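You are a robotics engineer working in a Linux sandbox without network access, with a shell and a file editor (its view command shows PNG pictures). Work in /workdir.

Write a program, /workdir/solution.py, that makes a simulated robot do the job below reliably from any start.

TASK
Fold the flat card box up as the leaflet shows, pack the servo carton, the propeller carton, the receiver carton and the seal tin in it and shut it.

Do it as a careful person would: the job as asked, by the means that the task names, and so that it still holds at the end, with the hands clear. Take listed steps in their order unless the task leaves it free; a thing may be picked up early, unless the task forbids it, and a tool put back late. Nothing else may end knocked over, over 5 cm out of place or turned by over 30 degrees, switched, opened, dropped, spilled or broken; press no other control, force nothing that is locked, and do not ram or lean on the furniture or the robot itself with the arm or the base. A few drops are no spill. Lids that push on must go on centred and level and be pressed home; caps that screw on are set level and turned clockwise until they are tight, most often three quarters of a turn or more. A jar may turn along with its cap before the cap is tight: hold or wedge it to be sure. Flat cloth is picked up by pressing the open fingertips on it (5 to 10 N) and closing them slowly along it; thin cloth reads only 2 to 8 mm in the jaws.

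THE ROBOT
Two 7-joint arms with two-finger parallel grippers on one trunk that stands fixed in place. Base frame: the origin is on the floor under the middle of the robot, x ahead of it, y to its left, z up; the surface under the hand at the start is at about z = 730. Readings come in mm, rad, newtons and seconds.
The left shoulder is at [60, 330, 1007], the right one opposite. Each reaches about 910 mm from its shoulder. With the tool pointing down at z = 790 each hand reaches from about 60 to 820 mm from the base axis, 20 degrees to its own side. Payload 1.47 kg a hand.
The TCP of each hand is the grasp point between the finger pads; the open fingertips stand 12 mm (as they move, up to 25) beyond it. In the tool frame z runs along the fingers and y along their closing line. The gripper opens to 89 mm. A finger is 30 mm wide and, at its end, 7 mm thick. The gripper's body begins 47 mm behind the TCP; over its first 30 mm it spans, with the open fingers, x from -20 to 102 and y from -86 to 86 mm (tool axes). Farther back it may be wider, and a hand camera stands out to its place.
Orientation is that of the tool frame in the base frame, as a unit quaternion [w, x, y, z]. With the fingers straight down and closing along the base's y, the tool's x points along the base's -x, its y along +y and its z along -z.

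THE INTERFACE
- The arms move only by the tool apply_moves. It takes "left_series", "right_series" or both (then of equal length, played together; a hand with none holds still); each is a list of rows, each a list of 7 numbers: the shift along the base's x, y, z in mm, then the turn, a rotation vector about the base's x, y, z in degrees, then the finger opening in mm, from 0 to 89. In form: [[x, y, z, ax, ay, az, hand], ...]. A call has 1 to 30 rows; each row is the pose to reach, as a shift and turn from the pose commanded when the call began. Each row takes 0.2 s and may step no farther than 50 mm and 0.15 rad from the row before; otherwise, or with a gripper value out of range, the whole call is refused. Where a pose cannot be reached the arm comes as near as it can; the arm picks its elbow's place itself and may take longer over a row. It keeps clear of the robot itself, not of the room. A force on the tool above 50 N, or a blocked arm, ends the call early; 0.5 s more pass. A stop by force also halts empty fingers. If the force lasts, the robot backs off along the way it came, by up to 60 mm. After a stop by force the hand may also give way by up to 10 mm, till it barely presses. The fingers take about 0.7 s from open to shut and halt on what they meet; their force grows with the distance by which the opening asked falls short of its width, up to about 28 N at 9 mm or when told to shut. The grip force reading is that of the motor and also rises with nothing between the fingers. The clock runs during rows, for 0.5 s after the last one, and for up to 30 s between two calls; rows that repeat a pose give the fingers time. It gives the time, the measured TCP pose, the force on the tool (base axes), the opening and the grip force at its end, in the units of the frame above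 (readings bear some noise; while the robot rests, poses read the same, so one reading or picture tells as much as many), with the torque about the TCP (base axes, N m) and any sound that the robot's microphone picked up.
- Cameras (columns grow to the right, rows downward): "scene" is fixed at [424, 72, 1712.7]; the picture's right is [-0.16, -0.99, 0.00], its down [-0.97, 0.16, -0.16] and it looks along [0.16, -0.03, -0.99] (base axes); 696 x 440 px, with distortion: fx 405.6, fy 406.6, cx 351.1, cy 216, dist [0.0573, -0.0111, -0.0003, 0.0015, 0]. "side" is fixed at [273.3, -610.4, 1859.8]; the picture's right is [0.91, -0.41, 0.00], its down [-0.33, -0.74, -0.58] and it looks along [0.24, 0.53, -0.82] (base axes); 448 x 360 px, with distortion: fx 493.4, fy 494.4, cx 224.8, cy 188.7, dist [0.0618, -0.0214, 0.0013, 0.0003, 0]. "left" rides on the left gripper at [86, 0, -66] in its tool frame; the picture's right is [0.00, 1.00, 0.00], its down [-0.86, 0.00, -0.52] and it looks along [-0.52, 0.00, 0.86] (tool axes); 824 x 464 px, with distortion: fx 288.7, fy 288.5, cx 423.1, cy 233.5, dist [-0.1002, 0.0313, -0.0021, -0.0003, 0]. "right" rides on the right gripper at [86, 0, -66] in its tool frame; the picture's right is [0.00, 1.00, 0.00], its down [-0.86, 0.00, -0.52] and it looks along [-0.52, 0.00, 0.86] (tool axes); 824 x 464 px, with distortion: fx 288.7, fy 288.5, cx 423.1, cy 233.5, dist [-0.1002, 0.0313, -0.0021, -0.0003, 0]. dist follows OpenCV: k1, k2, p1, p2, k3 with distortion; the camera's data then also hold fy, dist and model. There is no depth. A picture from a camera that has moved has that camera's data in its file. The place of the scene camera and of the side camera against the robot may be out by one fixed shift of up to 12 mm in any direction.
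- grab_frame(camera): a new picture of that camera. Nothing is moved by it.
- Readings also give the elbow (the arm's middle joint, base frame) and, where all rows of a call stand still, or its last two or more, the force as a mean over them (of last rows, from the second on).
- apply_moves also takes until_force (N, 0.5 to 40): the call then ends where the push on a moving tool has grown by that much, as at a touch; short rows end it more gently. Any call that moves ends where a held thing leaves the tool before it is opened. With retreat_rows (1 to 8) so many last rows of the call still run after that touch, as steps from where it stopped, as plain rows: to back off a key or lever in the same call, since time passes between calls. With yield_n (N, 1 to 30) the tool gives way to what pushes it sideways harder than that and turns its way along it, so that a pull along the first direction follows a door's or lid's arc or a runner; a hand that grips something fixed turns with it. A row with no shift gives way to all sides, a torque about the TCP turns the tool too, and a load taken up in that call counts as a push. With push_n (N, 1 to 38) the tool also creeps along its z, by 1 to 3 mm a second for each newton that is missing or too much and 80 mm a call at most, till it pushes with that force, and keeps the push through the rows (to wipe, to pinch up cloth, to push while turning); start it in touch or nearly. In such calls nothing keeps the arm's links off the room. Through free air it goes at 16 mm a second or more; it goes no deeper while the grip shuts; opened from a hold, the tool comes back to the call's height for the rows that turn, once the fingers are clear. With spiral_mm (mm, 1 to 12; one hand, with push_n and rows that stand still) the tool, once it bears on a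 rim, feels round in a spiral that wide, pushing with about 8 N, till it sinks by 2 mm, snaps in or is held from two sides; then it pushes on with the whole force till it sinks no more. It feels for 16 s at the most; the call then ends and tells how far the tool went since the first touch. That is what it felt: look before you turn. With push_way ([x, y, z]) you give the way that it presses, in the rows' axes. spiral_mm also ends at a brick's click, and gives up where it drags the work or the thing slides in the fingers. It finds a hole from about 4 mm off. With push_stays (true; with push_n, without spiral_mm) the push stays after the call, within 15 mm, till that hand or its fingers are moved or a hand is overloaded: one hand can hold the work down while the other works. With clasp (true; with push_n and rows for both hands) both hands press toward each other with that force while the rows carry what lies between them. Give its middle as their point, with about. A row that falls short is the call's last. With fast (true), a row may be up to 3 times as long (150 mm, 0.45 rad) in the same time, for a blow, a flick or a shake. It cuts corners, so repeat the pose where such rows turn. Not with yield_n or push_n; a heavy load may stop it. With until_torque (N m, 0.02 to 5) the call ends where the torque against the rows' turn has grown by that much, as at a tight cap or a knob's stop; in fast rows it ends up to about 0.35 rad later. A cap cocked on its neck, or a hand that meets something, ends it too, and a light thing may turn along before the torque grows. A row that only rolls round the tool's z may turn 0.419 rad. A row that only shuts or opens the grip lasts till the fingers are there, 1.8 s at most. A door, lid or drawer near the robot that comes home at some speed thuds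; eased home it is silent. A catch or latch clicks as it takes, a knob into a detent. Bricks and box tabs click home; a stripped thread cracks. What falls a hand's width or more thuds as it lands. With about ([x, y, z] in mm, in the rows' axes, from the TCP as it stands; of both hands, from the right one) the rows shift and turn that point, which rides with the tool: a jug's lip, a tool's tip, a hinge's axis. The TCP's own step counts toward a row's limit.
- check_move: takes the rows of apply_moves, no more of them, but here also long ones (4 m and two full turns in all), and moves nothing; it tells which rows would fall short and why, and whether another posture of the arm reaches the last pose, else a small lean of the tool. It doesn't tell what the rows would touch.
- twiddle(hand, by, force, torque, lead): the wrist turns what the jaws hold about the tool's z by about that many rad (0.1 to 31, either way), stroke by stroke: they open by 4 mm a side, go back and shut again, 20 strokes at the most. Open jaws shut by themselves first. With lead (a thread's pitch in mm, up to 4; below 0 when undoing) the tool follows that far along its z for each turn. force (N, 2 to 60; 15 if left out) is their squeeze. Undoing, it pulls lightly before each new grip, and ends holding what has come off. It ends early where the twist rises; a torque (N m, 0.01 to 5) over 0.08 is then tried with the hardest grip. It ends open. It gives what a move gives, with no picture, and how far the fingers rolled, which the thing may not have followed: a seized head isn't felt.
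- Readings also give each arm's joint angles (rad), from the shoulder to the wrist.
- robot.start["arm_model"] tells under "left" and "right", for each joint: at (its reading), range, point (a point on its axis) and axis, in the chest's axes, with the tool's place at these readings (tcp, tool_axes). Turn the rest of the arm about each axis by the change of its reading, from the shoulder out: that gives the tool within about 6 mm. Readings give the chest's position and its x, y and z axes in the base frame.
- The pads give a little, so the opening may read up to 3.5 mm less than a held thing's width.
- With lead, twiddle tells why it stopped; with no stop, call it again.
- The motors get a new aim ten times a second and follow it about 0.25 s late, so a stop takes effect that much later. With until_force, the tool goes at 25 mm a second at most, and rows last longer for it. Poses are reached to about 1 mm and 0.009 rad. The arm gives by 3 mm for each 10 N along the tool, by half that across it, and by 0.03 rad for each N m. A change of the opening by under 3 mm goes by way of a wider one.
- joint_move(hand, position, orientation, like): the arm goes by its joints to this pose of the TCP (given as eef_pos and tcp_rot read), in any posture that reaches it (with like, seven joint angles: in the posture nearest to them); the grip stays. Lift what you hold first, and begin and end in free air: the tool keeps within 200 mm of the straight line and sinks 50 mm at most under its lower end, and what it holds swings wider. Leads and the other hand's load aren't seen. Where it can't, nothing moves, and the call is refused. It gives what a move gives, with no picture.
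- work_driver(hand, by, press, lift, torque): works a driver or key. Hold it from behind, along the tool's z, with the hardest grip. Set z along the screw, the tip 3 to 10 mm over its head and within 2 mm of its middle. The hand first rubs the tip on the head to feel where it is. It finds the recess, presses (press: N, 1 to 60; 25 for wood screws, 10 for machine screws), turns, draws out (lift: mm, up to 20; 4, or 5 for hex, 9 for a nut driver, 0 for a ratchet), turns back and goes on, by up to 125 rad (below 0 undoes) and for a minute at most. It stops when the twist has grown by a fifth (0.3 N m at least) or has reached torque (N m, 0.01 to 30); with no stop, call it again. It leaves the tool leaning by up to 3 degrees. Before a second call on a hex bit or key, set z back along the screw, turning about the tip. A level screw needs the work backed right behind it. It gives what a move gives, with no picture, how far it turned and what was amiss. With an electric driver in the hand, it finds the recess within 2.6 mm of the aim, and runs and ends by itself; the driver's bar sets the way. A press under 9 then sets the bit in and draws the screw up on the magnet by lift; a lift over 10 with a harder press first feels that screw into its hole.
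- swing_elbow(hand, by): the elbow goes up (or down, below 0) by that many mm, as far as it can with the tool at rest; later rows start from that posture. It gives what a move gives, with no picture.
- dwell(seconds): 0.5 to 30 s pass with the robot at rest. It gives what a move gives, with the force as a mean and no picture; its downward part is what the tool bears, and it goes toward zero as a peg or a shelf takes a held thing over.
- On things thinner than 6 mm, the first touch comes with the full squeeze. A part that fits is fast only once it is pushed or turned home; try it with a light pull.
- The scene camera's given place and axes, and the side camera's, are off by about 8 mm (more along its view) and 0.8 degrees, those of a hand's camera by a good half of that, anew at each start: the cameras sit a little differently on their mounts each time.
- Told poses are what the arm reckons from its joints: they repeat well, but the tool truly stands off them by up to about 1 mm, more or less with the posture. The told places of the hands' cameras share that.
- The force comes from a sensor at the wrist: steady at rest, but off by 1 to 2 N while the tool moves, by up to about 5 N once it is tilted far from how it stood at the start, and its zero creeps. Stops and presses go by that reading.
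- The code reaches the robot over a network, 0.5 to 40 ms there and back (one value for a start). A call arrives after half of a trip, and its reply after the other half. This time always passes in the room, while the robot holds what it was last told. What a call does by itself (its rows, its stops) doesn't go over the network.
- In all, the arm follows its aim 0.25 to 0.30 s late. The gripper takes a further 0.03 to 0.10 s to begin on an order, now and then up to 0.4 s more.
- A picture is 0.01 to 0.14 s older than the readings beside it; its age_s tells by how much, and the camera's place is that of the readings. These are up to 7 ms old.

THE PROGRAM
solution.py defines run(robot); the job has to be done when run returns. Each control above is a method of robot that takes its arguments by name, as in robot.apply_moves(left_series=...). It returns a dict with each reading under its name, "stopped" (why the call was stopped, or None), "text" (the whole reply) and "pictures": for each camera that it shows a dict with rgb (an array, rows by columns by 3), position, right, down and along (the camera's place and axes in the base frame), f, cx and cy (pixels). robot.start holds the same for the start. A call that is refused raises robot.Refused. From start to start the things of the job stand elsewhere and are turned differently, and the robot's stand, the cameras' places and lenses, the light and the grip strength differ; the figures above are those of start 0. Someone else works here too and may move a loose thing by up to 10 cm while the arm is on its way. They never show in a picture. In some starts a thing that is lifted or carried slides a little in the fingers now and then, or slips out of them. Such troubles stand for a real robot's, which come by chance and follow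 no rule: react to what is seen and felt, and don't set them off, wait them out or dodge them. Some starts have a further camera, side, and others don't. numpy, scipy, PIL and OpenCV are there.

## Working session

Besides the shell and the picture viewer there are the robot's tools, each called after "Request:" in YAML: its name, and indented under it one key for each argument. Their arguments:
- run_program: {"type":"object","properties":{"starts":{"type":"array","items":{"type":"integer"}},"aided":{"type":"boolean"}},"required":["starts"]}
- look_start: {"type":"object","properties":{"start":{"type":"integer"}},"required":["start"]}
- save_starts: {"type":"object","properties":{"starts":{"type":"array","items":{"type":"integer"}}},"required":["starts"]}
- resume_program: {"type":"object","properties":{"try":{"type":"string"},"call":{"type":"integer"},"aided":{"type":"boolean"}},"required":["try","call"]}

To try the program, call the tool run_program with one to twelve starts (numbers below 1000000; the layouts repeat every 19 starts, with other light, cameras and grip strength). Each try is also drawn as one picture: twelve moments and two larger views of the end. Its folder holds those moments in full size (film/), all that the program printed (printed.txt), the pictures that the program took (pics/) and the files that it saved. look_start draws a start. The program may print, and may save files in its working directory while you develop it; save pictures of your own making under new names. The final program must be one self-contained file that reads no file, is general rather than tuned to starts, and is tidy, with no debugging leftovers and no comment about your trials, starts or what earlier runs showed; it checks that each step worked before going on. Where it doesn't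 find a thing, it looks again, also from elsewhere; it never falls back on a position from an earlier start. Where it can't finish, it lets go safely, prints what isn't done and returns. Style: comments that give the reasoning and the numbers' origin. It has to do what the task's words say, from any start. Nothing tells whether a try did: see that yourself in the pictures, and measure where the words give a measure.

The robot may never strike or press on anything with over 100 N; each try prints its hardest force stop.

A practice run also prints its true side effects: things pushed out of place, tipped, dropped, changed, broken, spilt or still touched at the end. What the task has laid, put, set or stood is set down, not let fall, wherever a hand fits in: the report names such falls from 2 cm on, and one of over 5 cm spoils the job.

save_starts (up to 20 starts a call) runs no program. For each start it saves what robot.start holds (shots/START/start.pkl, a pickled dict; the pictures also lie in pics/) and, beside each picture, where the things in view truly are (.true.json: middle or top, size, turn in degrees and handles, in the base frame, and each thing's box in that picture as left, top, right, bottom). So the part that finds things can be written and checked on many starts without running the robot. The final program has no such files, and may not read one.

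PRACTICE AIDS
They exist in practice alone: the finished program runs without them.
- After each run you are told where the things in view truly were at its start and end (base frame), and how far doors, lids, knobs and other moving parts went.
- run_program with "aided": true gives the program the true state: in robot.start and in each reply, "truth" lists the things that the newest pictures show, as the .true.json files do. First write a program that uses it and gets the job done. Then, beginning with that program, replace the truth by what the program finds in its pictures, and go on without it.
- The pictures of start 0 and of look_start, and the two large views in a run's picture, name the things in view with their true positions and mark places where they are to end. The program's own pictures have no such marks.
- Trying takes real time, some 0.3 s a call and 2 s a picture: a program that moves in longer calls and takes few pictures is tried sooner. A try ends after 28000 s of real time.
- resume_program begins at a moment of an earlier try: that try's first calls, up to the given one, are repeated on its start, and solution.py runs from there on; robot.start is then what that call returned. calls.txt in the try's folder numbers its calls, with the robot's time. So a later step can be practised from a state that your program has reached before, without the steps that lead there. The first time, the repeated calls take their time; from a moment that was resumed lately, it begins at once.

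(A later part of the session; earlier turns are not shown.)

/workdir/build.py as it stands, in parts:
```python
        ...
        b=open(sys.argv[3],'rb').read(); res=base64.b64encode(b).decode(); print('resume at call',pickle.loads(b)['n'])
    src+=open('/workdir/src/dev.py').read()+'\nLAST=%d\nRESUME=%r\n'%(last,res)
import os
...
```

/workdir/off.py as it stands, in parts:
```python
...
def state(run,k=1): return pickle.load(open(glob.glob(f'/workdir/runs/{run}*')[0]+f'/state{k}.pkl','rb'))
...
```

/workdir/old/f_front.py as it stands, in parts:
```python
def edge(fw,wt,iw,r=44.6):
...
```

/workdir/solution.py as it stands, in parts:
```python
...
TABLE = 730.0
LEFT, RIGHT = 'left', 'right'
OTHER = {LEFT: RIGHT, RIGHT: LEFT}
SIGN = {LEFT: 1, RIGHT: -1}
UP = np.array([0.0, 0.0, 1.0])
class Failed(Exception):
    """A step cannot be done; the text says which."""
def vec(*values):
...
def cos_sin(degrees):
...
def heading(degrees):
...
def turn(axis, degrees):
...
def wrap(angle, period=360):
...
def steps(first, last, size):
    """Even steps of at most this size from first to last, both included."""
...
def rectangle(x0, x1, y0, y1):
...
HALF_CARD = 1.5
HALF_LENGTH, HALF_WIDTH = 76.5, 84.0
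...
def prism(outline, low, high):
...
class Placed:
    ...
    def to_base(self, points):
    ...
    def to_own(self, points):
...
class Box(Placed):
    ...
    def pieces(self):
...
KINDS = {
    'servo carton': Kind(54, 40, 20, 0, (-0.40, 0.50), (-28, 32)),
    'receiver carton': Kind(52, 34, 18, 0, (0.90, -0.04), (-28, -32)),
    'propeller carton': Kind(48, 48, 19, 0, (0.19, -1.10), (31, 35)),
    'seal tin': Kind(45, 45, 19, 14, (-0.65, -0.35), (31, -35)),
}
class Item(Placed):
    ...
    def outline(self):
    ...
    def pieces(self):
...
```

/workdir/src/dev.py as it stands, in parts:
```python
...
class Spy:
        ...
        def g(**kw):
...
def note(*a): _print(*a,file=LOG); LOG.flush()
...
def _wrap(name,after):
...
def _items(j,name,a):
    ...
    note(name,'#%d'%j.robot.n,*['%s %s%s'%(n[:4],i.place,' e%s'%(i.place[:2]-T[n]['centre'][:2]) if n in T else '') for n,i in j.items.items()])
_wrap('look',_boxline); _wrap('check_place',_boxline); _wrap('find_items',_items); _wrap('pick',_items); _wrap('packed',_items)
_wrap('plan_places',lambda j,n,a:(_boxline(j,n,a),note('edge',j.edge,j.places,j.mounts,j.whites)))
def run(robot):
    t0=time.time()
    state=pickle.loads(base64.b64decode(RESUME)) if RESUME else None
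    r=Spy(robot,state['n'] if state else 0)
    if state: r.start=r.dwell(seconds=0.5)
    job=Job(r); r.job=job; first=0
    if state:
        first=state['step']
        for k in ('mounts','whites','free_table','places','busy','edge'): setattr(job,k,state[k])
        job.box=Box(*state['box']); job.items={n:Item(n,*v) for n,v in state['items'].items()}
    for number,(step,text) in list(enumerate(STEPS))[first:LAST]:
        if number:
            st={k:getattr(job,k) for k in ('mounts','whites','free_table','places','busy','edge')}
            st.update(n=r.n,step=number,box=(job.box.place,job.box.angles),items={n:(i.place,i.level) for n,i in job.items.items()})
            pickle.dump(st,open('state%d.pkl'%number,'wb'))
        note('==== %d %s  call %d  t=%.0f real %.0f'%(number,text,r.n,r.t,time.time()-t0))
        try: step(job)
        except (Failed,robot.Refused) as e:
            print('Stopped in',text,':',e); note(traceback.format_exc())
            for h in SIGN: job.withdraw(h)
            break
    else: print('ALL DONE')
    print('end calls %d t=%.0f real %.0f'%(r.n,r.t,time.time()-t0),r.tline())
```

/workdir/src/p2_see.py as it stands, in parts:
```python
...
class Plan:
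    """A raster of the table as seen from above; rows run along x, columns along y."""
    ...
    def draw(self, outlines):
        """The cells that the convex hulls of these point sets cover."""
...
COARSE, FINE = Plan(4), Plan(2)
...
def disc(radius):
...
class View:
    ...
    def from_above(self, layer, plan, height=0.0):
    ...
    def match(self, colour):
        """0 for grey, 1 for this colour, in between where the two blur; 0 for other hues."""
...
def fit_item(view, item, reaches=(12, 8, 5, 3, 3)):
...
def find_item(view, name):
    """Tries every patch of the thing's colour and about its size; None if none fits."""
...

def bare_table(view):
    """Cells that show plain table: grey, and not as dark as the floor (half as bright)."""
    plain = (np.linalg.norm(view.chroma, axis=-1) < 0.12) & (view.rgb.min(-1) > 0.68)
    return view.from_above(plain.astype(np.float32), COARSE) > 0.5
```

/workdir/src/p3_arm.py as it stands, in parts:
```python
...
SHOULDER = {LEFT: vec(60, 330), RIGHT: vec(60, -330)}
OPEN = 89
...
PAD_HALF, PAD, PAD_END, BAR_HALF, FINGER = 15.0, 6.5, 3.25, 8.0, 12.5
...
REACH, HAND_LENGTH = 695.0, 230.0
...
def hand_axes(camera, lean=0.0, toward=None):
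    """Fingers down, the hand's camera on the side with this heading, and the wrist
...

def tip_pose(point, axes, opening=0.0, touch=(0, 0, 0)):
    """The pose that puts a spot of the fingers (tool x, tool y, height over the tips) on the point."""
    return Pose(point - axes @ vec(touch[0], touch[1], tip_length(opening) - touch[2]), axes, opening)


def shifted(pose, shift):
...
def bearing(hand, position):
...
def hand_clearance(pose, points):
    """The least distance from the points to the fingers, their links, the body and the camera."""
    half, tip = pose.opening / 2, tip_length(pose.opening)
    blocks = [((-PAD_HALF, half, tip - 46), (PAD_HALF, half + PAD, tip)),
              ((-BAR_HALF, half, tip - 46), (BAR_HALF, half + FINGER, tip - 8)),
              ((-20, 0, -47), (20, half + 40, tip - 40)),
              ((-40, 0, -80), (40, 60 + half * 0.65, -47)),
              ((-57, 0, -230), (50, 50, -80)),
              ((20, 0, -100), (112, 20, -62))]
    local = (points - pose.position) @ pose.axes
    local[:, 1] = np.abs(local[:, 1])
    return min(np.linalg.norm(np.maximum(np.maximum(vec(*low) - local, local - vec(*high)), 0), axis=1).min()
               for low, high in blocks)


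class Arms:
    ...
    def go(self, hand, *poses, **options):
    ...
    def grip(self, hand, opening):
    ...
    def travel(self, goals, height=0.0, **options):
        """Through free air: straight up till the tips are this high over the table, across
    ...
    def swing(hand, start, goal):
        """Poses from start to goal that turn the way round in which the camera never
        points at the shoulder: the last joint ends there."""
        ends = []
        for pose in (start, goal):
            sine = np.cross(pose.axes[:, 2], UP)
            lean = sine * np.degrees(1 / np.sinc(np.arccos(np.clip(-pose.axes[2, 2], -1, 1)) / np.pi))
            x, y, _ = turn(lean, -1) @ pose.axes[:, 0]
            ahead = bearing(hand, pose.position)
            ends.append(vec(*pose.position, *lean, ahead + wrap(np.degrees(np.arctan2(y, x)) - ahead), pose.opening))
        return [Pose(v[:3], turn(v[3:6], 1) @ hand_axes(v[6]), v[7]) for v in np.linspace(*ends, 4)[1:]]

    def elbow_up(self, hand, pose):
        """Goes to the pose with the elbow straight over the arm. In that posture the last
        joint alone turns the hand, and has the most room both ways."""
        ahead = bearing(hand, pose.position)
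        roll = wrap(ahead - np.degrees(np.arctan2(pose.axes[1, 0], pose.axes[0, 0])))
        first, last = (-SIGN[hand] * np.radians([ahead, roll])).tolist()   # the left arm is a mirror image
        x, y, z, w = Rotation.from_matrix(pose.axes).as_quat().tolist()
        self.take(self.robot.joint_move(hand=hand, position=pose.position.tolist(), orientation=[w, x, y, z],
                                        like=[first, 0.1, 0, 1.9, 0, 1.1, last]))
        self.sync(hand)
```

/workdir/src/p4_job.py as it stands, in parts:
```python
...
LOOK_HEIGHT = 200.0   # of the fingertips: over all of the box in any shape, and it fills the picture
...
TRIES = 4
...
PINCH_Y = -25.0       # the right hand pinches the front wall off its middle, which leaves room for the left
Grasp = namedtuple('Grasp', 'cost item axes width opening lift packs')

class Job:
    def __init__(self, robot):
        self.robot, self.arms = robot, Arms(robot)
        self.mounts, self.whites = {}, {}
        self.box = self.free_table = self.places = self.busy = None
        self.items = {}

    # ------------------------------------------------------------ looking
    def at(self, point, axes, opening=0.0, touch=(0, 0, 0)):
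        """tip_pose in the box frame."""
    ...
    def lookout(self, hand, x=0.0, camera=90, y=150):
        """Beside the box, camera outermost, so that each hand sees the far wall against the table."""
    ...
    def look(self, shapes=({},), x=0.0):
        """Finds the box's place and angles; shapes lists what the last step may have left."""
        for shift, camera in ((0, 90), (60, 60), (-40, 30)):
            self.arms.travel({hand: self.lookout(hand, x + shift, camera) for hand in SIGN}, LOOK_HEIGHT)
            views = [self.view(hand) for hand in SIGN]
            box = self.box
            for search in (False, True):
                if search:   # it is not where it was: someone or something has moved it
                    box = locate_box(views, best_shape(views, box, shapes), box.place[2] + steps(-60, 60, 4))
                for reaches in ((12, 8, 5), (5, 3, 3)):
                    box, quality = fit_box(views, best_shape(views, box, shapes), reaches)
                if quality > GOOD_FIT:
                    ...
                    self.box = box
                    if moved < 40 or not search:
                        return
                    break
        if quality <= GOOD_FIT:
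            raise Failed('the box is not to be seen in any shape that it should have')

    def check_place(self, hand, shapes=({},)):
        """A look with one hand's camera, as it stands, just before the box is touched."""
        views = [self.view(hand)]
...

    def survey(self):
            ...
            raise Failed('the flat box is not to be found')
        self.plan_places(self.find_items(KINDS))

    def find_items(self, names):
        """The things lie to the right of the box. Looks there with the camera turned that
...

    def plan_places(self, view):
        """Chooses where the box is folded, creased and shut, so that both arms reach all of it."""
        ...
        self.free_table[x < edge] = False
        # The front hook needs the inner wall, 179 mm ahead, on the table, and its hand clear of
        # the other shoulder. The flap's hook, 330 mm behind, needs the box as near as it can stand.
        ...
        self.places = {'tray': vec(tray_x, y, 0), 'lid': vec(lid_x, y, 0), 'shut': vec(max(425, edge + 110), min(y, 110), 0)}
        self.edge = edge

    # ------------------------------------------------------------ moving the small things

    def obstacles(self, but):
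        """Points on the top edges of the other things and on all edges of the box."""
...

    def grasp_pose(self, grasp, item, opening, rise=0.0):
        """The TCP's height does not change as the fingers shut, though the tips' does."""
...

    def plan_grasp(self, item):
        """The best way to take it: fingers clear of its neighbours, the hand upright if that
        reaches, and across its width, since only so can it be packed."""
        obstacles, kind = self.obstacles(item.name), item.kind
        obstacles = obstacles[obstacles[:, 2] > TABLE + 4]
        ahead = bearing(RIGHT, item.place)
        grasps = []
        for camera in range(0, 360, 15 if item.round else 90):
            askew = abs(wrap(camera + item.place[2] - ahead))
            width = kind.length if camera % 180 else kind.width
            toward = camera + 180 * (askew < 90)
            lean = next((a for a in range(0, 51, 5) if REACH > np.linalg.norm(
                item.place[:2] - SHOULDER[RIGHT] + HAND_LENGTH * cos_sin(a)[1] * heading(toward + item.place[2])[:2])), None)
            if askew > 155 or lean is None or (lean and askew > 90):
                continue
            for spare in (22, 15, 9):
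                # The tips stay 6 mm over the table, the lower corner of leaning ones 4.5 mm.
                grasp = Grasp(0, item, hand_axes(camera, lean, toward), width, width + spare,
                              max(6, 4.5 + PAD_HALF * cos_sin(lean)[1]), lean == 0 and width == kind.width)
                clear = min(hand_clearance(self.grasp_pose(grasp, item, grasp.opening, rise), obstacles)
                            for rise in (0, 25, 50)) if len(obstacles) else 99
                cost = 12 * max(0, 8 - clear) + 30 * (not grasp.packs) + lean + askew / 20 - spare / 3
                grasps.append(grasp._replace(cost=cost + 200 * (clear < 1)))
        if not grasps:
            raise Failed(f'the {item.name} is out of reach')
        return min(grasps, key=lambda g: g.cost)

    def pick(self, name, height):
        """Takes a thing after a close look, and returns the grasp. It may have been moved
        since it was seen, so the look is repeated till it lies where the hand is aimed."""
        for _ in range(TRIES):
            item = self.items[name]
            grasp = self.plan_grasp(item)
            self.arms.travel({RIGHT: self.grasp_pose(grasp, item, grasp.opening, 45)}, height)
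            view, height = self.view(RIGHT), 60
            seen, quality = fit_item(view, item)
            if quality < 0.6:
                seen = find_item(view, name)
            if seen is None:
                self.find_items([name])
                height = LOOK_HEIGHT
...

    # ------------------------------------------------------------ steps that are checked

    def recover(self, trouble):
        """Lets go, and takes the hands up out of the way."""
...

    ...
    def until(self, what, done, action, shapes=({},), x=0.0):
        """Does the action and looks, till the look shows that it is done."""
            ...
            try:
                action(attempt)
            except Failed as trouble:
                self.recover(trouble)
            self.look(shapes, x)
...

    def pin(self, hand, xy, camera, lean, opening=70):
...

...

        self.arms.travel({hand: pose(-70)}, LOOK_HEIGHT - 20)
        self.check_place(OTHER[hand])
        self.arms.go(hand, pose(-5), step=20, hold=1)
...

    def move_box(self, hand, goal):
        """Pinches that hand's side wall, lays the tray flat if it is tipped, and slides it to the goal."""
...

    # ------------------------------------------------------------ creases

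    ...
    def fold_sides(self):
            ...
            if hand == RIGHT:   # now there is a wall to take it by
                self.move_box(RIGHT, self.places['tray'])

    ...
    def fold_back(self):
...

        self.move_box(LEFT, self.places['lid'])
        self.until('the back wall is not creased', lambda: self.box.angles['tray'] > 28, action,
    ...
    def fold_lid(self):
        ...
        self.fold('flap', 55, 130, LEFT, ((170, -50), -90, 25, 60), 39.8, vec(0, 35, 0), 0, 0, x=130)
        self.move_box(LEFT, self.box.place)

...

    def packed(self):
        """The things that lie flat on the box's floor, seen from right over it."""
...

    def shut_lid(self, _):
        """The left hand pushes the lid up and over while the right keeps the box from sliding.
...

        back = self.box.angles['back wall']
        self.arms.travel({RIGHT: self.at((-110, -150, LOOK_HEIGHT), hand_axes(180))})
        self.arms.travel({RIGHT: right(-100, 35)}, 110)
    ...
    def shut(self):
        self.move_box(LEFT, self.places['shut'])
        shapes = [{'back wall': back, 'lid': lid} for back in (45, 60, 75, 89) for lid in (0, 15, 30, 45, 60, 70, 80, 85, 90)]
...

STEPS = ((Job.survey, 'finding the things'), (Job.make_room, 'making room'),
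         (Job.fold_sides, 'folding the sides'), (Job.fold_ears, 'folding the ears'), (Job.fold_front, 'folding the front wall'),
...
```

```bash
cd /workdir; cp -r src /tmp/src_045; python3 - <<'E'
def sub(s,a,b):
    assert s.count(a)==1,(s.count(a),a); return s.replace(a,b)
def between(s,a,b,new):
    i=s.index(a); j=s.index(b,i); return s[:i]+new+s[j:]
p='src/p2_see.py'; s=open(p).read()
s=s[:s.index('def bare_table')]+'''def bare_table(view):
    """Cells that show something plain, grey and about as bright as the table."""
    plain = (np.linalg.norm(view.chroma, axis=-1) < 0.12) & (view.rgb.min(-1) > 0.68)
    return view.from_above(plain.astype(np.float32), COARSE) > 0.5


def table_edge(views):
    """The x of the table's near edge. The floor can be nearly as bright as the table, so
    this looks for the longest step up in brightness that has even grey behind it."""
    plan, lengths = Plan(2, (150, 420), (-400, 450)), 0
    for view in views:
        light = view.from_above(view.rgb.min(-1), plan)
        grey = view.from_above(np.linalg.norm(view.chroma, axis=-1), plan) < 0.2
        near, far, beyond = light[:-12], light[4:-8], light[12:]
        step = grey[:-12] & grey[4:-8] & (near > 0.02) & (near < 0.9 * far) & (far > 0.7) & (np.abs(beyond - far) < 0.05)
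        lengths = lengths + step.sum(1)
    return plan.xy[np.argmax(lengths), 0, 0]


'''
open(p,'w').write(s)

p='src/p3_arm.py'; s=open(p).read()
s=sub(s,"((-20, 0, -47), (20, half + 40, tip - 40))","((-20, 0, -47), (20, half + 40, tip - 42))")
s=sub(s,"for low, high in blocks)","for low, high in blocks) if len(points) else np.inf")
open(p,'w').write(s)

p='src/p4_job.py'; s=open(p).read()
s=sub(s,'''        self.box = self.free_table = self.places = self.busy = None
        self.items = {}
''','''        self.box = self.free_table = self.places = self.station = None
        self.items, self.loose = {}, list(KINDS)
''')
s=sub(s,'''                    if moved < 40 or not search:
                        return
''','''                    if moved < 40 or not search:
                        self.notice_items(views[1])
                        return
''')
s=sub(s,'''    def check_place(self''','''    def notice_items(self, view):
        """Notes the loose things that this view shows to have been moved (by 10 cm at most)."""
        for name in self.loose:
            item = find_item(view, name)
            if item and 10 < np.linalg.norm(item.place[:2] - self.items[name].place[:2]) < 130:
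                self.items[name] = item

    def check_place(self''')
s=sub(s,'''        self.plan_places(self.find_items(KINDS))
''','''        view, edge = self.find_items(KINDS), table_edge(views)
        self.free_table = bare_table(view) & (COARSE.xy[..., 0] > edge)
        self.plan_places(edge)
''')
s=between(s,"    def plan_places(self, view):","        # The front hook needs",'''    def plan_places(self, edge):
        """Chooses where the box is folded, creased and shut, so that both arms reach all of it."""
''')
s=sub(s,"        self.edge = edge\n","")
s=between(s,"    def obstacles(self, but):","    def grasp_pose(",'''    def obstacles(self, item):
        """Points on the edges of the box and of the other things near this one. The hand comes
        from above, so what lies under such a point is closed to it as well."""
        loops = [other.pieces()[0][len(other.outline()):] for name, other in self.items.items() if name != item.name]
        loops += [piece[len(piece) // 2:] for piece in self.box.pieces()]
        points = np.vstack([np.linspace(a, b, 2 + int(np.linalg.norm(b - a) / 6))
                            for loop in loops for a, b in zip(loop, np.roll(loop, -1, 0))])
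        points = points[np.linalg.norm(points[:, :2] - item.place[:2], axis=1) < 220]
        points = np.vstack([points - depth * UP for depth in range(0, 180, 20)])
        return points[points[:, 2] > TABLE + 5]

''')
s=between(s,"    def plan_grasp(self, item):","    # ------------------------------------------------------------ steps that are checked",'''    def plan_grasp(self, item):
        """The best way to take it: the hand clear of everything, upright if that is possible,
        and across its width, since only so can it be packed."""
        obstacles, kind, grasps = self.obstacles(item), item.kind, []
        for camera in range(0, 360, 15 if item.round else 90):
            askew = abs(wrap(camera + item.place[2] - bearing(RIGHT, item.place)))
            width = kind.length if camera % 180 else kind.width
            for lean in range(0, 51, 10):   # away from the camera, which would come down on the table
                wrist = item.to_base(-HAND_LENGTH * cos_sin(lean)[1] * heading(camera))
                if askew > (115 if lean else 155) or np.linalg.norm(wrist[:2] - SHOULDER[RIGHT]) > REACH:
                    continue
                for spare in (22, 15, 9):
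                    # The tips stay 6 mm over the table, the lower corner of leaning ones 4.5 mm.
                    grasp = Grasp(0, item, hand_axes(camera, -lean), width, width + spare,
                                  max(6, 4.5 + PAD_HALF * cos_sin(lean)[1]), lean == 0 and width == kind.width)
                    clear = hand_clearance(self.grasp_pose(grasp, item, grasp.opening), obstacles)
                    cost = 12 * max(0, 8 - clear) + 30 * (not grasp.packs) + lean + askew / 20 - spare / 3
                    grasps.append(grasp._replace(cost=cost + TOUCHING * (clear < 0.5)))
        if not grasps:
            raise Failed(f'the {item.name} is out of reach')
        return min(grasps, key=lambda g: g.cost)

    def pick(self, name):
        """Takes a thing after a close look, and returns the grasp. It may have been moved
        since it was seen, so the look is repeated till it lies where the hand is aimed."""
        for _ in range(TRIES):
            item = self.items[name]
            grasp = self.plan_grasp(item)
            self.arms.travel({RIGHT: self.grasp_pose(grasp, item, grasp.opening, 50)}, LOOK_HEIGHT)
            view = self.view(RIGHT)
            seen, quality = fit_item(view, item)
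            if quality < 0.6:
                seen = find_item(view, name)
            if seen is None:
                self.find_items([name])
                continue
            self.items[name] = seen
            if item.round:
                seen.place[2] = item.place[2]
            if np.linalg.norm(seen.place[:2] - item.place[:2]) < 8 and abs(seen.place[2] - item.place[2]) < 10:
                break
        else:
            raise Failed(f'the {name} does not lie still')
        self.arms.go(RIGHT, self.grasp_pose(grasp, seen, grasp.opening, 25), step=12)
        if self.arms.go(RIGHT, self.grasp_pose(grasp, seen, grasp.opening), step=5, hold=1, until_force=6):
            raise Failed(f'the fingers came down on something at the {name}')
        self.arms.grip(RIGHT, 0)
        if abs(self.arms.width(RIGHT) - grasp.width + 1) > 3.5:
            self.arms.grip(RIGHT, grasp.opening)
            raise Failed(f'the fingers did not shut on the {name}')
        return grasp._replace(item=seen)

    def carry(self, grasp, *poses):
        self.arms.go(RIGHT, *poses, step=30, hold=1, carrying=True)
        if self.arms.width(RIGHT) < grasp.width - 5:
            raise Failed(f'the {grasp.item.name} slipped out')

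    def bring(self, grasp, goal):
        """Carries the thing till it is over the goal: low, so that a slip does no harm, and by
        way of a lane beside the box, where the turning hand cannot meet the lid."""
        x, y, _ = self.box.to_own(grasp.item.to_base((0, 0, 0)))
        start = self.grasp_pose(grasp, grasp.item, 0, OVER_WALL if max(abs(x), abs(y)) < 135 else LOW)
        lane = shifted(start, vec(0, min(0, LANE - y), 0))
        self.carry(grasp, start, start, lane, *self.arms.swing(RIGHT, lane, self.grasp_pose(grasp, goal, 0, LOW)))

    def put(self, grasp, goal):
        """From above the goal: down till it touches, let go, and up."""
        self.carry(grasp, self.grasp_pose(grasp, goal, 0, LOW - 3))
        self.arms.go(RIGHT, self.grasp_pose(grasp, goal, 0, -6), step=3, until_force=3, carrying=True)
        self.arms.grip(RIGHT, grasp.width + 7)
        self.arms.go(RIGHT, self.grasp_pose(grasp, goal, grasp.width + 7, 70), step=15)
        self.items[goal.name] = goal

    def work_area(self):
        """The cells where the box and the fingers will go."""
        area = COARSE.draw([np.vstack([Box(self.places[key]).to_base(prism(rectangle(-250, 335, -150, 150), 0, 0))
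                                       for key in ('tray', 'lid')])])
        if self.station is None:   # the first side is folded where the box lies, and then it is slid
            swept = [p for place in np.linspace(self.box.place, self.places['tray'], 12) for p in Box(place).pieces()]
            swept.append(self.box.to_base(prism(rectangle(-15, 15, -172, -130), 0, 0)))
            area |= cv2.dilate(COARSE.draw(swept), disc(3))
        return area > 0

    def park(self, grasp):
        """Sets the held thing on the nearest bare spot that is out of the way and in easy reach."""
        item = grasp.item
        others = COARSE.draw([other.pieces()[0] for name, other in self.items.items() if name != item.name])
        room = cv2.distanceTransform((self.free_table & ~self.work_area()).astype(np.uint8), cv2.DIST_C, 3) * COARSE.cell
        fingers = cv2.dilate(others, np.ones((19, 27), np.uint8)) == 0   # 36 mm along x, 52 mm along y
        good = fingers & (np.linalg.norm(COARSE.xy - SHOULDER[RIGHT], axis=-1) < REACH - 15) & (room > 20)
        if not good.any():
            raise Failed(f'there is no room to set the {item.name} aside')
        cost = np.linalg.norm(COARSE.xy - item.place[:2], axis=-1) + 25 * np.maximum(0, 40 - room)
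        xy = COARSE.xy[np.unravel_index(np.argmin(np.where(good, cost, np.inf)), COARSE.shape)]
        goal = Item(item.name, (*xy, -camera_heading(grasp.axes)))
        self.bring(grasp, goal)
        self.put(grasp, goal)

    def make_room(self):
        """Sets aside the loose things that lie in the work area."""
        for _ in range(3 * len(KINDS)):
            area = self.work_area()
            grasps = [self.plan_grasp(self.items[name]) for name in self.loose if area[COARSE.draw(self.items[name].pieces()) > 0].any()]
            if not grasps:
                return
            try:
                self.park(self.pick(min(grasps, key=lambda g: g.cost).item.name))
            except Failed as trouble:
                self.recover(trouble)
                self.find_items(self.loose)
        raise Failed('things lie in the way of the box')

''')
s=sub(s,'''            try:
                action(attempt)
            except Failed as trouble:''','''            try:
                self.make_room()
                action(attempt)
            except Failed as trouble:''')
s=sub(s,'''        self.arms.travel({hand: pose(-70)}, LOOK_HEIGHT - 20)
''','''        self.bring_back()
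        self.arms.travel({hand: pose(-70)}, LOOK_HEIGHT - 20)
''')
s=between(s,"    def move_box(self, hand, goal):","    # ------------------------------------------------------------ creases",'''    def box_is_at(self, place, slack=1):
        return (np.abs(self.box.place - place) < slack * vec(8, 8, 4)).all()

    def bring_back(self):
        """The box may have been moved from the place where the arms reach all of it."""
        if self.station is not None and not self.box_is_at(self.station, 3):
            self.move_box(self.station)

    def move_box(self, goal, lay_flat=False):
        """Pinches a side wall and slides the box to the goal; a tipped tray can be laid flat first."""
        hand = LEFT if self.box.angles['left side'] else RIGHT

        def done():
            return self.box_is_at(goal) and not (lay_flat and self.box.angles['tray'] > 5)

        def action(_):
            tipped = self.box.angles['tray']
            end = 0 if lay_flat else tipped

            def pose(place, angle, opening, rise=0.0):
                box, (c, s) = Box(place), cos_sin(angle)
                axes = hand_axes(0, angle - tipped / 2)
                # The tips go half way down the wall, which is above the packed things.
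                point = vec(HALF_LENGTH - 80 * c + 26 * s, SIGN[hand] * HALF_WIDTH, HALF_CARD + 80 * s + 26 * c)
                return tip_pose(box.to_base(point - rise * axes[:, 2]), box.axes @ axes, 3)._replace(opening=opening)

            self.arms.travel({hand: pose(self.box.place, tipped, 40, 55), OTHER[hand]: self.lookout(OTHER[hand], y=220)}, LOOK_HEIGHT)
            self.check_place(OTHER[hand])
            place = self.box.place
            self.arms.go(hand, pose(place, tipped, 40, 40), pose(place, tipped, 40), step=15)
            self.arms.grip(hand, 0)
            if not 0.5 < self.arms.width(hand) < 6:
                raise Failed('the fingers did not shut on the wall')
            self.box = Box(goal, {**self.box.angles, 'tray': end, 'back wall': self.box.angles['back wall'] + tipped - end})
            self.arms.go(hand, *(pose(place, a, 0, 1.5) for a in steps(tipped, end, 4)),
                         *(pose(p, end, 0, 1.5) for p in np.linspace(place, goal, 10)), pose(goal, end, 0), step=10, hold=1)
            self.arms.grip(hand, 28)
            self.arms.go(hand, pose(goal, end, 28, 60), step=15)

        self.until('the box cannot be moved', done, action)
        self.station = goal

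''')
s=sub(s,"self.move_box(RIGHT, self.places['tray'])","self.move_box(self.places['tray'])")
s=sub(s,"self.move_box(LEFT, self.places['lid'])","self.move_box(self.places['lid'])")
s=sub(s,"self.move_box(LEFT, self.box.place)","self.move_box(self.places['lid'], lay_flat=True)")
s=sub(s,"self.move_box(LEFT, self.places['shut'])","self.move_box(self.places['shut'])")
s=between(s,"    def packed(self):","    def shut_lid(",'''    def check_packing(self):
        """Looks into the box from right over it. What was not set in its slot stays to be
        packed, unless it has fallen into the box where the fingers cannot get at it."""
        self.arms.travel({RIGHT: self.at((0, 26, 150), hand_axes(-90), OPEN)}, LOOK_HEIGHT)
        view, loose = self.view(RIGHT), []
        inside = FINE.draw([self.box.to_base(prism(rectangle(-66, 70, -80, 80), 0, 0))]) > 0
        for name, kind in KINDS.items():
            item, quality = fit_item(view, Item(name, (*self.box.to_base((*kind.slot, 0))[:2], self.box.place[2]), 3))
            if quality > 0.6 and name not in self.loose:
                self.items[name] = item
                continue
            area = (view.from_above(view.match(kind.colour), FINE, kind.height)[inside] > 0.7).sum() * FINE.cell ** 2
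            fallen_in = area > 0.25 * kind.length * kind.width
            item = find_item(view, name)
            if item:
                item.level = 3 * fallen_in
                self.items[name] = item
            if not fallen_in or (item and self.plan_grasp(item).cost < TOUCHING):
                loose.append(name)
        self.loose = loose

    def pack_one(self, name):
        grasp = self.pick(name)
        if not grasp.packs:   # it is set down where it can be taken the right way
            self.park(grasp)
            return
        x, y = KINDS[name].slot

        def goal(across):
            return Item(name, (*self.box.to_base((x, across, 0))[:2], self.box.place[2] - camera_heading(grasp.axes)), 3)

        self.bring(grasp, goal(LANE))
        try:
            self.check_place(LEFT)
        except Failed:
            self.park(grasp._replace(item=goal(LANE)))
            raise
        self.carry(grasp, *(self.grasp_pose(grasp, goal(across), 0, OVER_WALL) for across in (-150, -150, y)))
        self.put(grasp, goal(y))
        self.loose.remove(name)

    def pack(self):
        self.find_items(KINDS)
        for _ in range(2 * TRIES):
            try:
                self.bring_back()
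                self.arms.travel({LEFT: self.lookout(LEFT, y=240)})
                for _ in range(3 * len(KINDS)):
                    if self.loose:
                        self.pack_one(min(self.loose, key=lambda name: self.plan_grasp(self.items[name]).cost))
            except Failed as trouble:
                self.recover(trouble)
                self.look()
                self.arms.travel({LEFT: self.lookout(LEFT, y=240)})
            self.check_packing()
            if not self.loose:
                return
        raise Failed('not packed: ' + ', '.join(self.loose))

''')
s=sub(s,'''        back = self.box.angles['back wall']
        self.arms.travel({RIGHT: self.at((-110''','''        self.bring_back()
        back = self.box.angles['back wall']
        self.arms.travel({RIGHT: self.at((-110''')
s=sub(s,"Grasp = namedtuple(",'''LOW, OVER_WALL = 28.0, 64.0   # how high a thing is carried: over the others (20 mm), over a wall (50 mm)
LANE = -215.0         # the hand's camera swings 112 mm round, and the right wing stands at y = -85
TOUCHING = 200.0      # the cost of a grasp that has no room
Grasp = namedtuple(''')
s=sub(s,"(Job.survey, 'finding the things'), (Job.make_room, 'making room'),","(Job.survey, 'finding the things'), (Job.make_room, 'making room'),")
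open(p,'w').write(s)

p='src/p3_arm.py'; s=open(p).read()
s=sub(s,"def tip_pose(",'''def camera_heading(axes):
    return np.degrees(np.arctan2(axes[1, 0], axes[0, 0]))


def tip_pose(''')
s=sub(s,'''            x, y, _ = turn(lean, -1) @ pose.axes[:, 0]
            ahead = bearing(hand, pose.position)
            ends.append(vec(*pose.position, *lean, ahead + wrap(np.degrees(np.arctan2(y, x)) - ahead), pose.opening))''','''            ahead = bearing(hand, pose.position)
            ends.append(vec(*pose.position, *lean, ahead + wrap(camera_heading(turn(lean, -1) @ pose.axes) - ahead), pose.opening))''')
s=sub(s,"roll = wrap(ahead - np.degrees(np.arctan2(pose.axes[1, 0], pose.axes[0, 0])))","roll = wrap(ahead - camera_heading(pose.axes))")
open(p,'w').write(s)

p='src/dev.py'; s=open(p).read()
s=s.replace("_wrap('packed',_items)","_wrap('check_packing',lambda j,n,a:(_items(j,n,a),note('loose',j.loose)))").replace("note('edge',j.edge,","note('edge',a[0],")
s=s.replace("for k in ('mounts','whites','free_table','places','busy','edge'): setattr(job,k,state[k])","for k in ('mounts','whites','free_table','places'): setattr(job,k,state[k])\n        job.station=state.get('station',None if first<3 else job.places['tray' if first<6 else 'lid']); job.loose=state.get('loose',list(KINDS) if first<8 else [])")
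s=s.replace("('mounts','whites','free_table','places','busy','edge')","('mounts','whites','free_table','places','station','loose')")
open(p,'w').write(s)
E
python3 build.py dev; grep -n "busy\|self.edge" solution.py
```

```text
(no output)
```

```bash
cd /workdir; ls; wc -l src/*.py; cat build.py
```

```text
build.py
lay.py
lg.py
lg.sh
mont.py
off.py
old
pics
runs
shots
solution.py
src
start0
vis0.py
   93 src/dev.py
    4 src/exp1.py
  167 src/p1_geom.py
  271 src/p2_see.py
  195 src/p3_arm.py
  766 src/p4_job.py
 1496 total
import sys,base64,pickle
# build.py final | dev [last] [state.pkl]
src=''.join(open('/workdir/src/'+f).read() for f in ('p1_geom.py','p2_see.py','p3_arm.py','p4_job.py'))
if sys.argv[1]=='dev':
    last=int(sys.argv[2]) if len(sys.argv)>2 else 99
    res=''
    if len(sys.argv)>3:
        b=open(sys.argv[3],'rb').read(); res=base64.b64encode(b).decode(); print('resume at call',pickle.loads(b)['n'])
    src+=open('/workdir/src/dev.py').read()+'\nLAST=%d\nRESUME=%r\n'%(last,res)
import os
if sys.argv[1]=='dev' and os.environ.get('EXP'): src+=open('/workdir/src/'+os.environ['EXP']).read()
compile(src,'solution.py','exec'); open('/workdir/solution.py','w').write(src)
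```

```bash
cd /workdir; cat src/p1_geom.py
```

```text
"""Fold the flat card box, pack three cartons and a tin in it and shut it.

The leaflet's order is kept: sides up, ears in, front wall up, inner wall rolled
over till its tabs click, back wall up, lid wings and flap in, (pack), lid shut.

Card springs back, so a crease is bent well past its angle and held there. The box
weighs next to nothing, so one hand pins it to the table while the other folds.
A model of the hinged panels is fitted to the box's outline in the two hand cameras
before and after every step: that gives its place, and tells whether the step worked.

Units are mm, degrees and newtons. The box frame has its origin on the table under
the middle of the box's floor, x toward the lid, y to the left and z up.
"""
import re
from collections import namedtuple

import cv2
import numpy as np
from scipy.spatial.transform import Rotation

TABLE = 730.0
LEFT, RIGHT = 'left', 'right'
OTHER = {LEFT: RIGHT, RIGHT: LEFT}
SIGN = {LEFT: 1, RIGHT: -1}
UP = np.array([0.0, 0.0, 1.0])


class Failed(Exception):
    """A step cannot be done; the text says which."""


def vec(*values):
    return np.array(values, float)


def cos_sin(degrees):
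    return np.cos(np.radians(degrees)), np.sin(np.radians(degrees))


def heading(degrees):
    return vec(*cos_sin(degrees), 0)


def turn(axis, degrees):
    return cv2.Rodrigues(np.radians(degrees) * np.asarray(axis, float))[0]


def wrap(angle, period=360):
    return (angle + period / 2) % period - period / 2


def steps(first, last, size):
    """Even steps of at most this size from first to last, both included."""
    return np.linspace(first, last, int(np.ceil(abs(last - first) / size - 1e-9)) + 1)


# ---------------------------------------------------------------- the things

def rectangle(x0, x1, y0, y1):
    return [(x0, y0), (x1, y0), (x1, y1), (x0, y1)]


# The blank's sizes are measured in close-up pictures of it. The card is 3 mm thick
# and bends about its middle. A panel has a parent, a point of its hinge, the heading
# in which it runs from the hinge, and convex outlines, all as it lies flat.
Panel = namedtuple('Panel', 'parent hinge heading outlines')
HALF_CARD = 1.5
HALF_LENGTH, HALF_WIDTH = 76.5, 84.0
WALL, WALL_TOP, INNER_WALL, TAB = 48.3, 6.7, 44.6, 3.0
LID_LENGTH = 142.8
PANELS = {
    # The tray is the floor with what hangs on it; it can tip about the back crease.
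    'tray': Panel(None, (76.5, 0), 180, [rectangle(-76.5, 76.5, -84, 84)]),
    'front wall': Panel('tray', (-76.5, 0), 180, [rectangle(-124.7, -76.5, -85.8, 85.8)]),
    'wall top': Panel('front wall', (-124.7, 0), 180, [rectangle(-131.4, -124.7, -81.5, 81.5)]),
    'inner wall': Panel('wall top', (-131.4, 0), 180, [
        rectangle(-176, -131.4, -78.5, 78.5),
        rectangle(-179, -170, 29, 63.5), rectangle(-179, -170, -63.5, -29)]),
    'back wall': Panel(None, (76.5, 0), 0, [rectangle(76.5, 124.9, -85, 85)]),
    'lid': Panel('back wall', (124.9, 0), 0, [rectangle(124.9, 267.7, -81, 81)]),
    'flap': Panel('lid', (267.7, 0), 0, [[(267.7, -75.5), (307.5, -64), (307.5, 64), (267.7, 75.5)]]),
}
for _side, _s in SIGN.items():
    PANELS[_side + ' side'] = Panel('tray', (0, 84 * _s), 90 * _s, [rectangle(-73.3, 73.3, 84 * _s, 132.4 * _s)])
    for _name, _parent, _hinge, _heading, _outline in (
            ('front ear', _side + ' side', (-73.3, 0), 180,
             [(-73.3, 87.5), (-131.5, 87.5), (-131.5, 121), (-112, 131), (-73.3, 131)]),
            ('back ear', _side + ' side', (73.3, 0), 0,
             [(73.3, 87.5), (128, 87.5), (128, 121), (109, 131), (73.3, 131)]),
            ('wing', 'lid', (0, 79.5 * _s), 90 * _s,
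             [(131, 79.5), (131, 85), (146, 101), (172, 119), (246, 119), (261, 81)])):
        PANELS[f'{_side} {_name}'] = Panel(_parent, _hinge, _heading, [[(x, y * _s) for x, y in _outline]])


def prism(outline, low, high):
    return np.array([(x, y, z) for z in (low, high) for x, y in outline], float)


# The cut edge of the card is nearly black, so only its upper half shows as card.
PRISMS = {name: [prism(o, HALF_CARD, 2 * HALF_CARD) for o in panel.outlines] for name, panel in PANELS.items()}


class Placed:
    """Something that stands on the table at place = (x, y, yaw)."""
    place = None

    @property
    def axes(self):
        return turn(UP, self.place[2])

    def to_base(self, points):
        return np.asarray(points, float) @ self.axes.T + vec(self.place[0], self.place[1], TABLE)

    def to_own(self, points):
        return (np.asarray(points, float) - vec(self.place[0], self.place[1], TABLE)) @ self.axes


class Box(Placed):
    def __init__(self, place, angles=None):
        self.place = vec(*place)
        self.angles = dict(angles or dict.fromkeys(PANELS, 0.0))

    def frames(self):
        """For each panel the turn and shift that take it from flat to where it is."""
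        frames = {None: (np.eye(3), np.zeros(3))}
        for name, panel in PANELS.items():
            axes, shift = frames[panel.parent]
            hinge = vec(*panel.hinge, HALF_CARD)
            fold = turn(heading(panel.heading - 90), self.angles[name])
            frames[name] = axes @ fold, shift + axes @ (hinge - fold @ hinge)
        return frames

    def pieces(self):
        frames = self.frames()
        return [self.to_base(p @ frames[name][0].T + frames[name][1]) for name in PANELS for p in PRISMS[name]]


# A colour is (log R/G, log B/G) with the table taken for white, as read from the
# pictures; that holds under any light and colour cast.
CARD_COLOUR = (0.16, -0.235)

# Sizes are measured like the blank's. The slots leave room for a finger on both sides
# of each thing, whose length lies along the box. Of the tin only the lid is green.
Kind = namedtuple('Kind', 'length width height coloured_from colour slot')
KINDS = {
    'servo carton': Kind(54, 40, 20, 0, (-0.40, 0.50), (-28, 32)),
    'receiver carton': Kind(52, 34, 18, 0, (0.90, -0.04), (-28, -32)),
    'propeller carton': Kind(48, 48, 19, 0, (0.19, -1.10), (31, 35)),
    'seal tin': Kind(45, 45, 19, 14, (-0.65, -0.35), (31, -35)),
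}


class Item(Placed):
    def __init__(self, name, place, level=0.0):
        self.name, self.kind, self.place, self.level = name, KINDS[name], vec(*place), level
        self.round = name == 'seal tin'

    def outline(self):
        a, b = self.kind.length / 2, self.kind.width / 2
        if self.round:
            return [tuple(a * heading(t)[:2]) for t in range(0, 360, 20)]
        return rectangle(-a, a, -b, b)

    def pieces(self):
        return [self.to_base(prism(self.outline(), self.level + self.kind.coloured_from, self.level + self.kind.height))]
```

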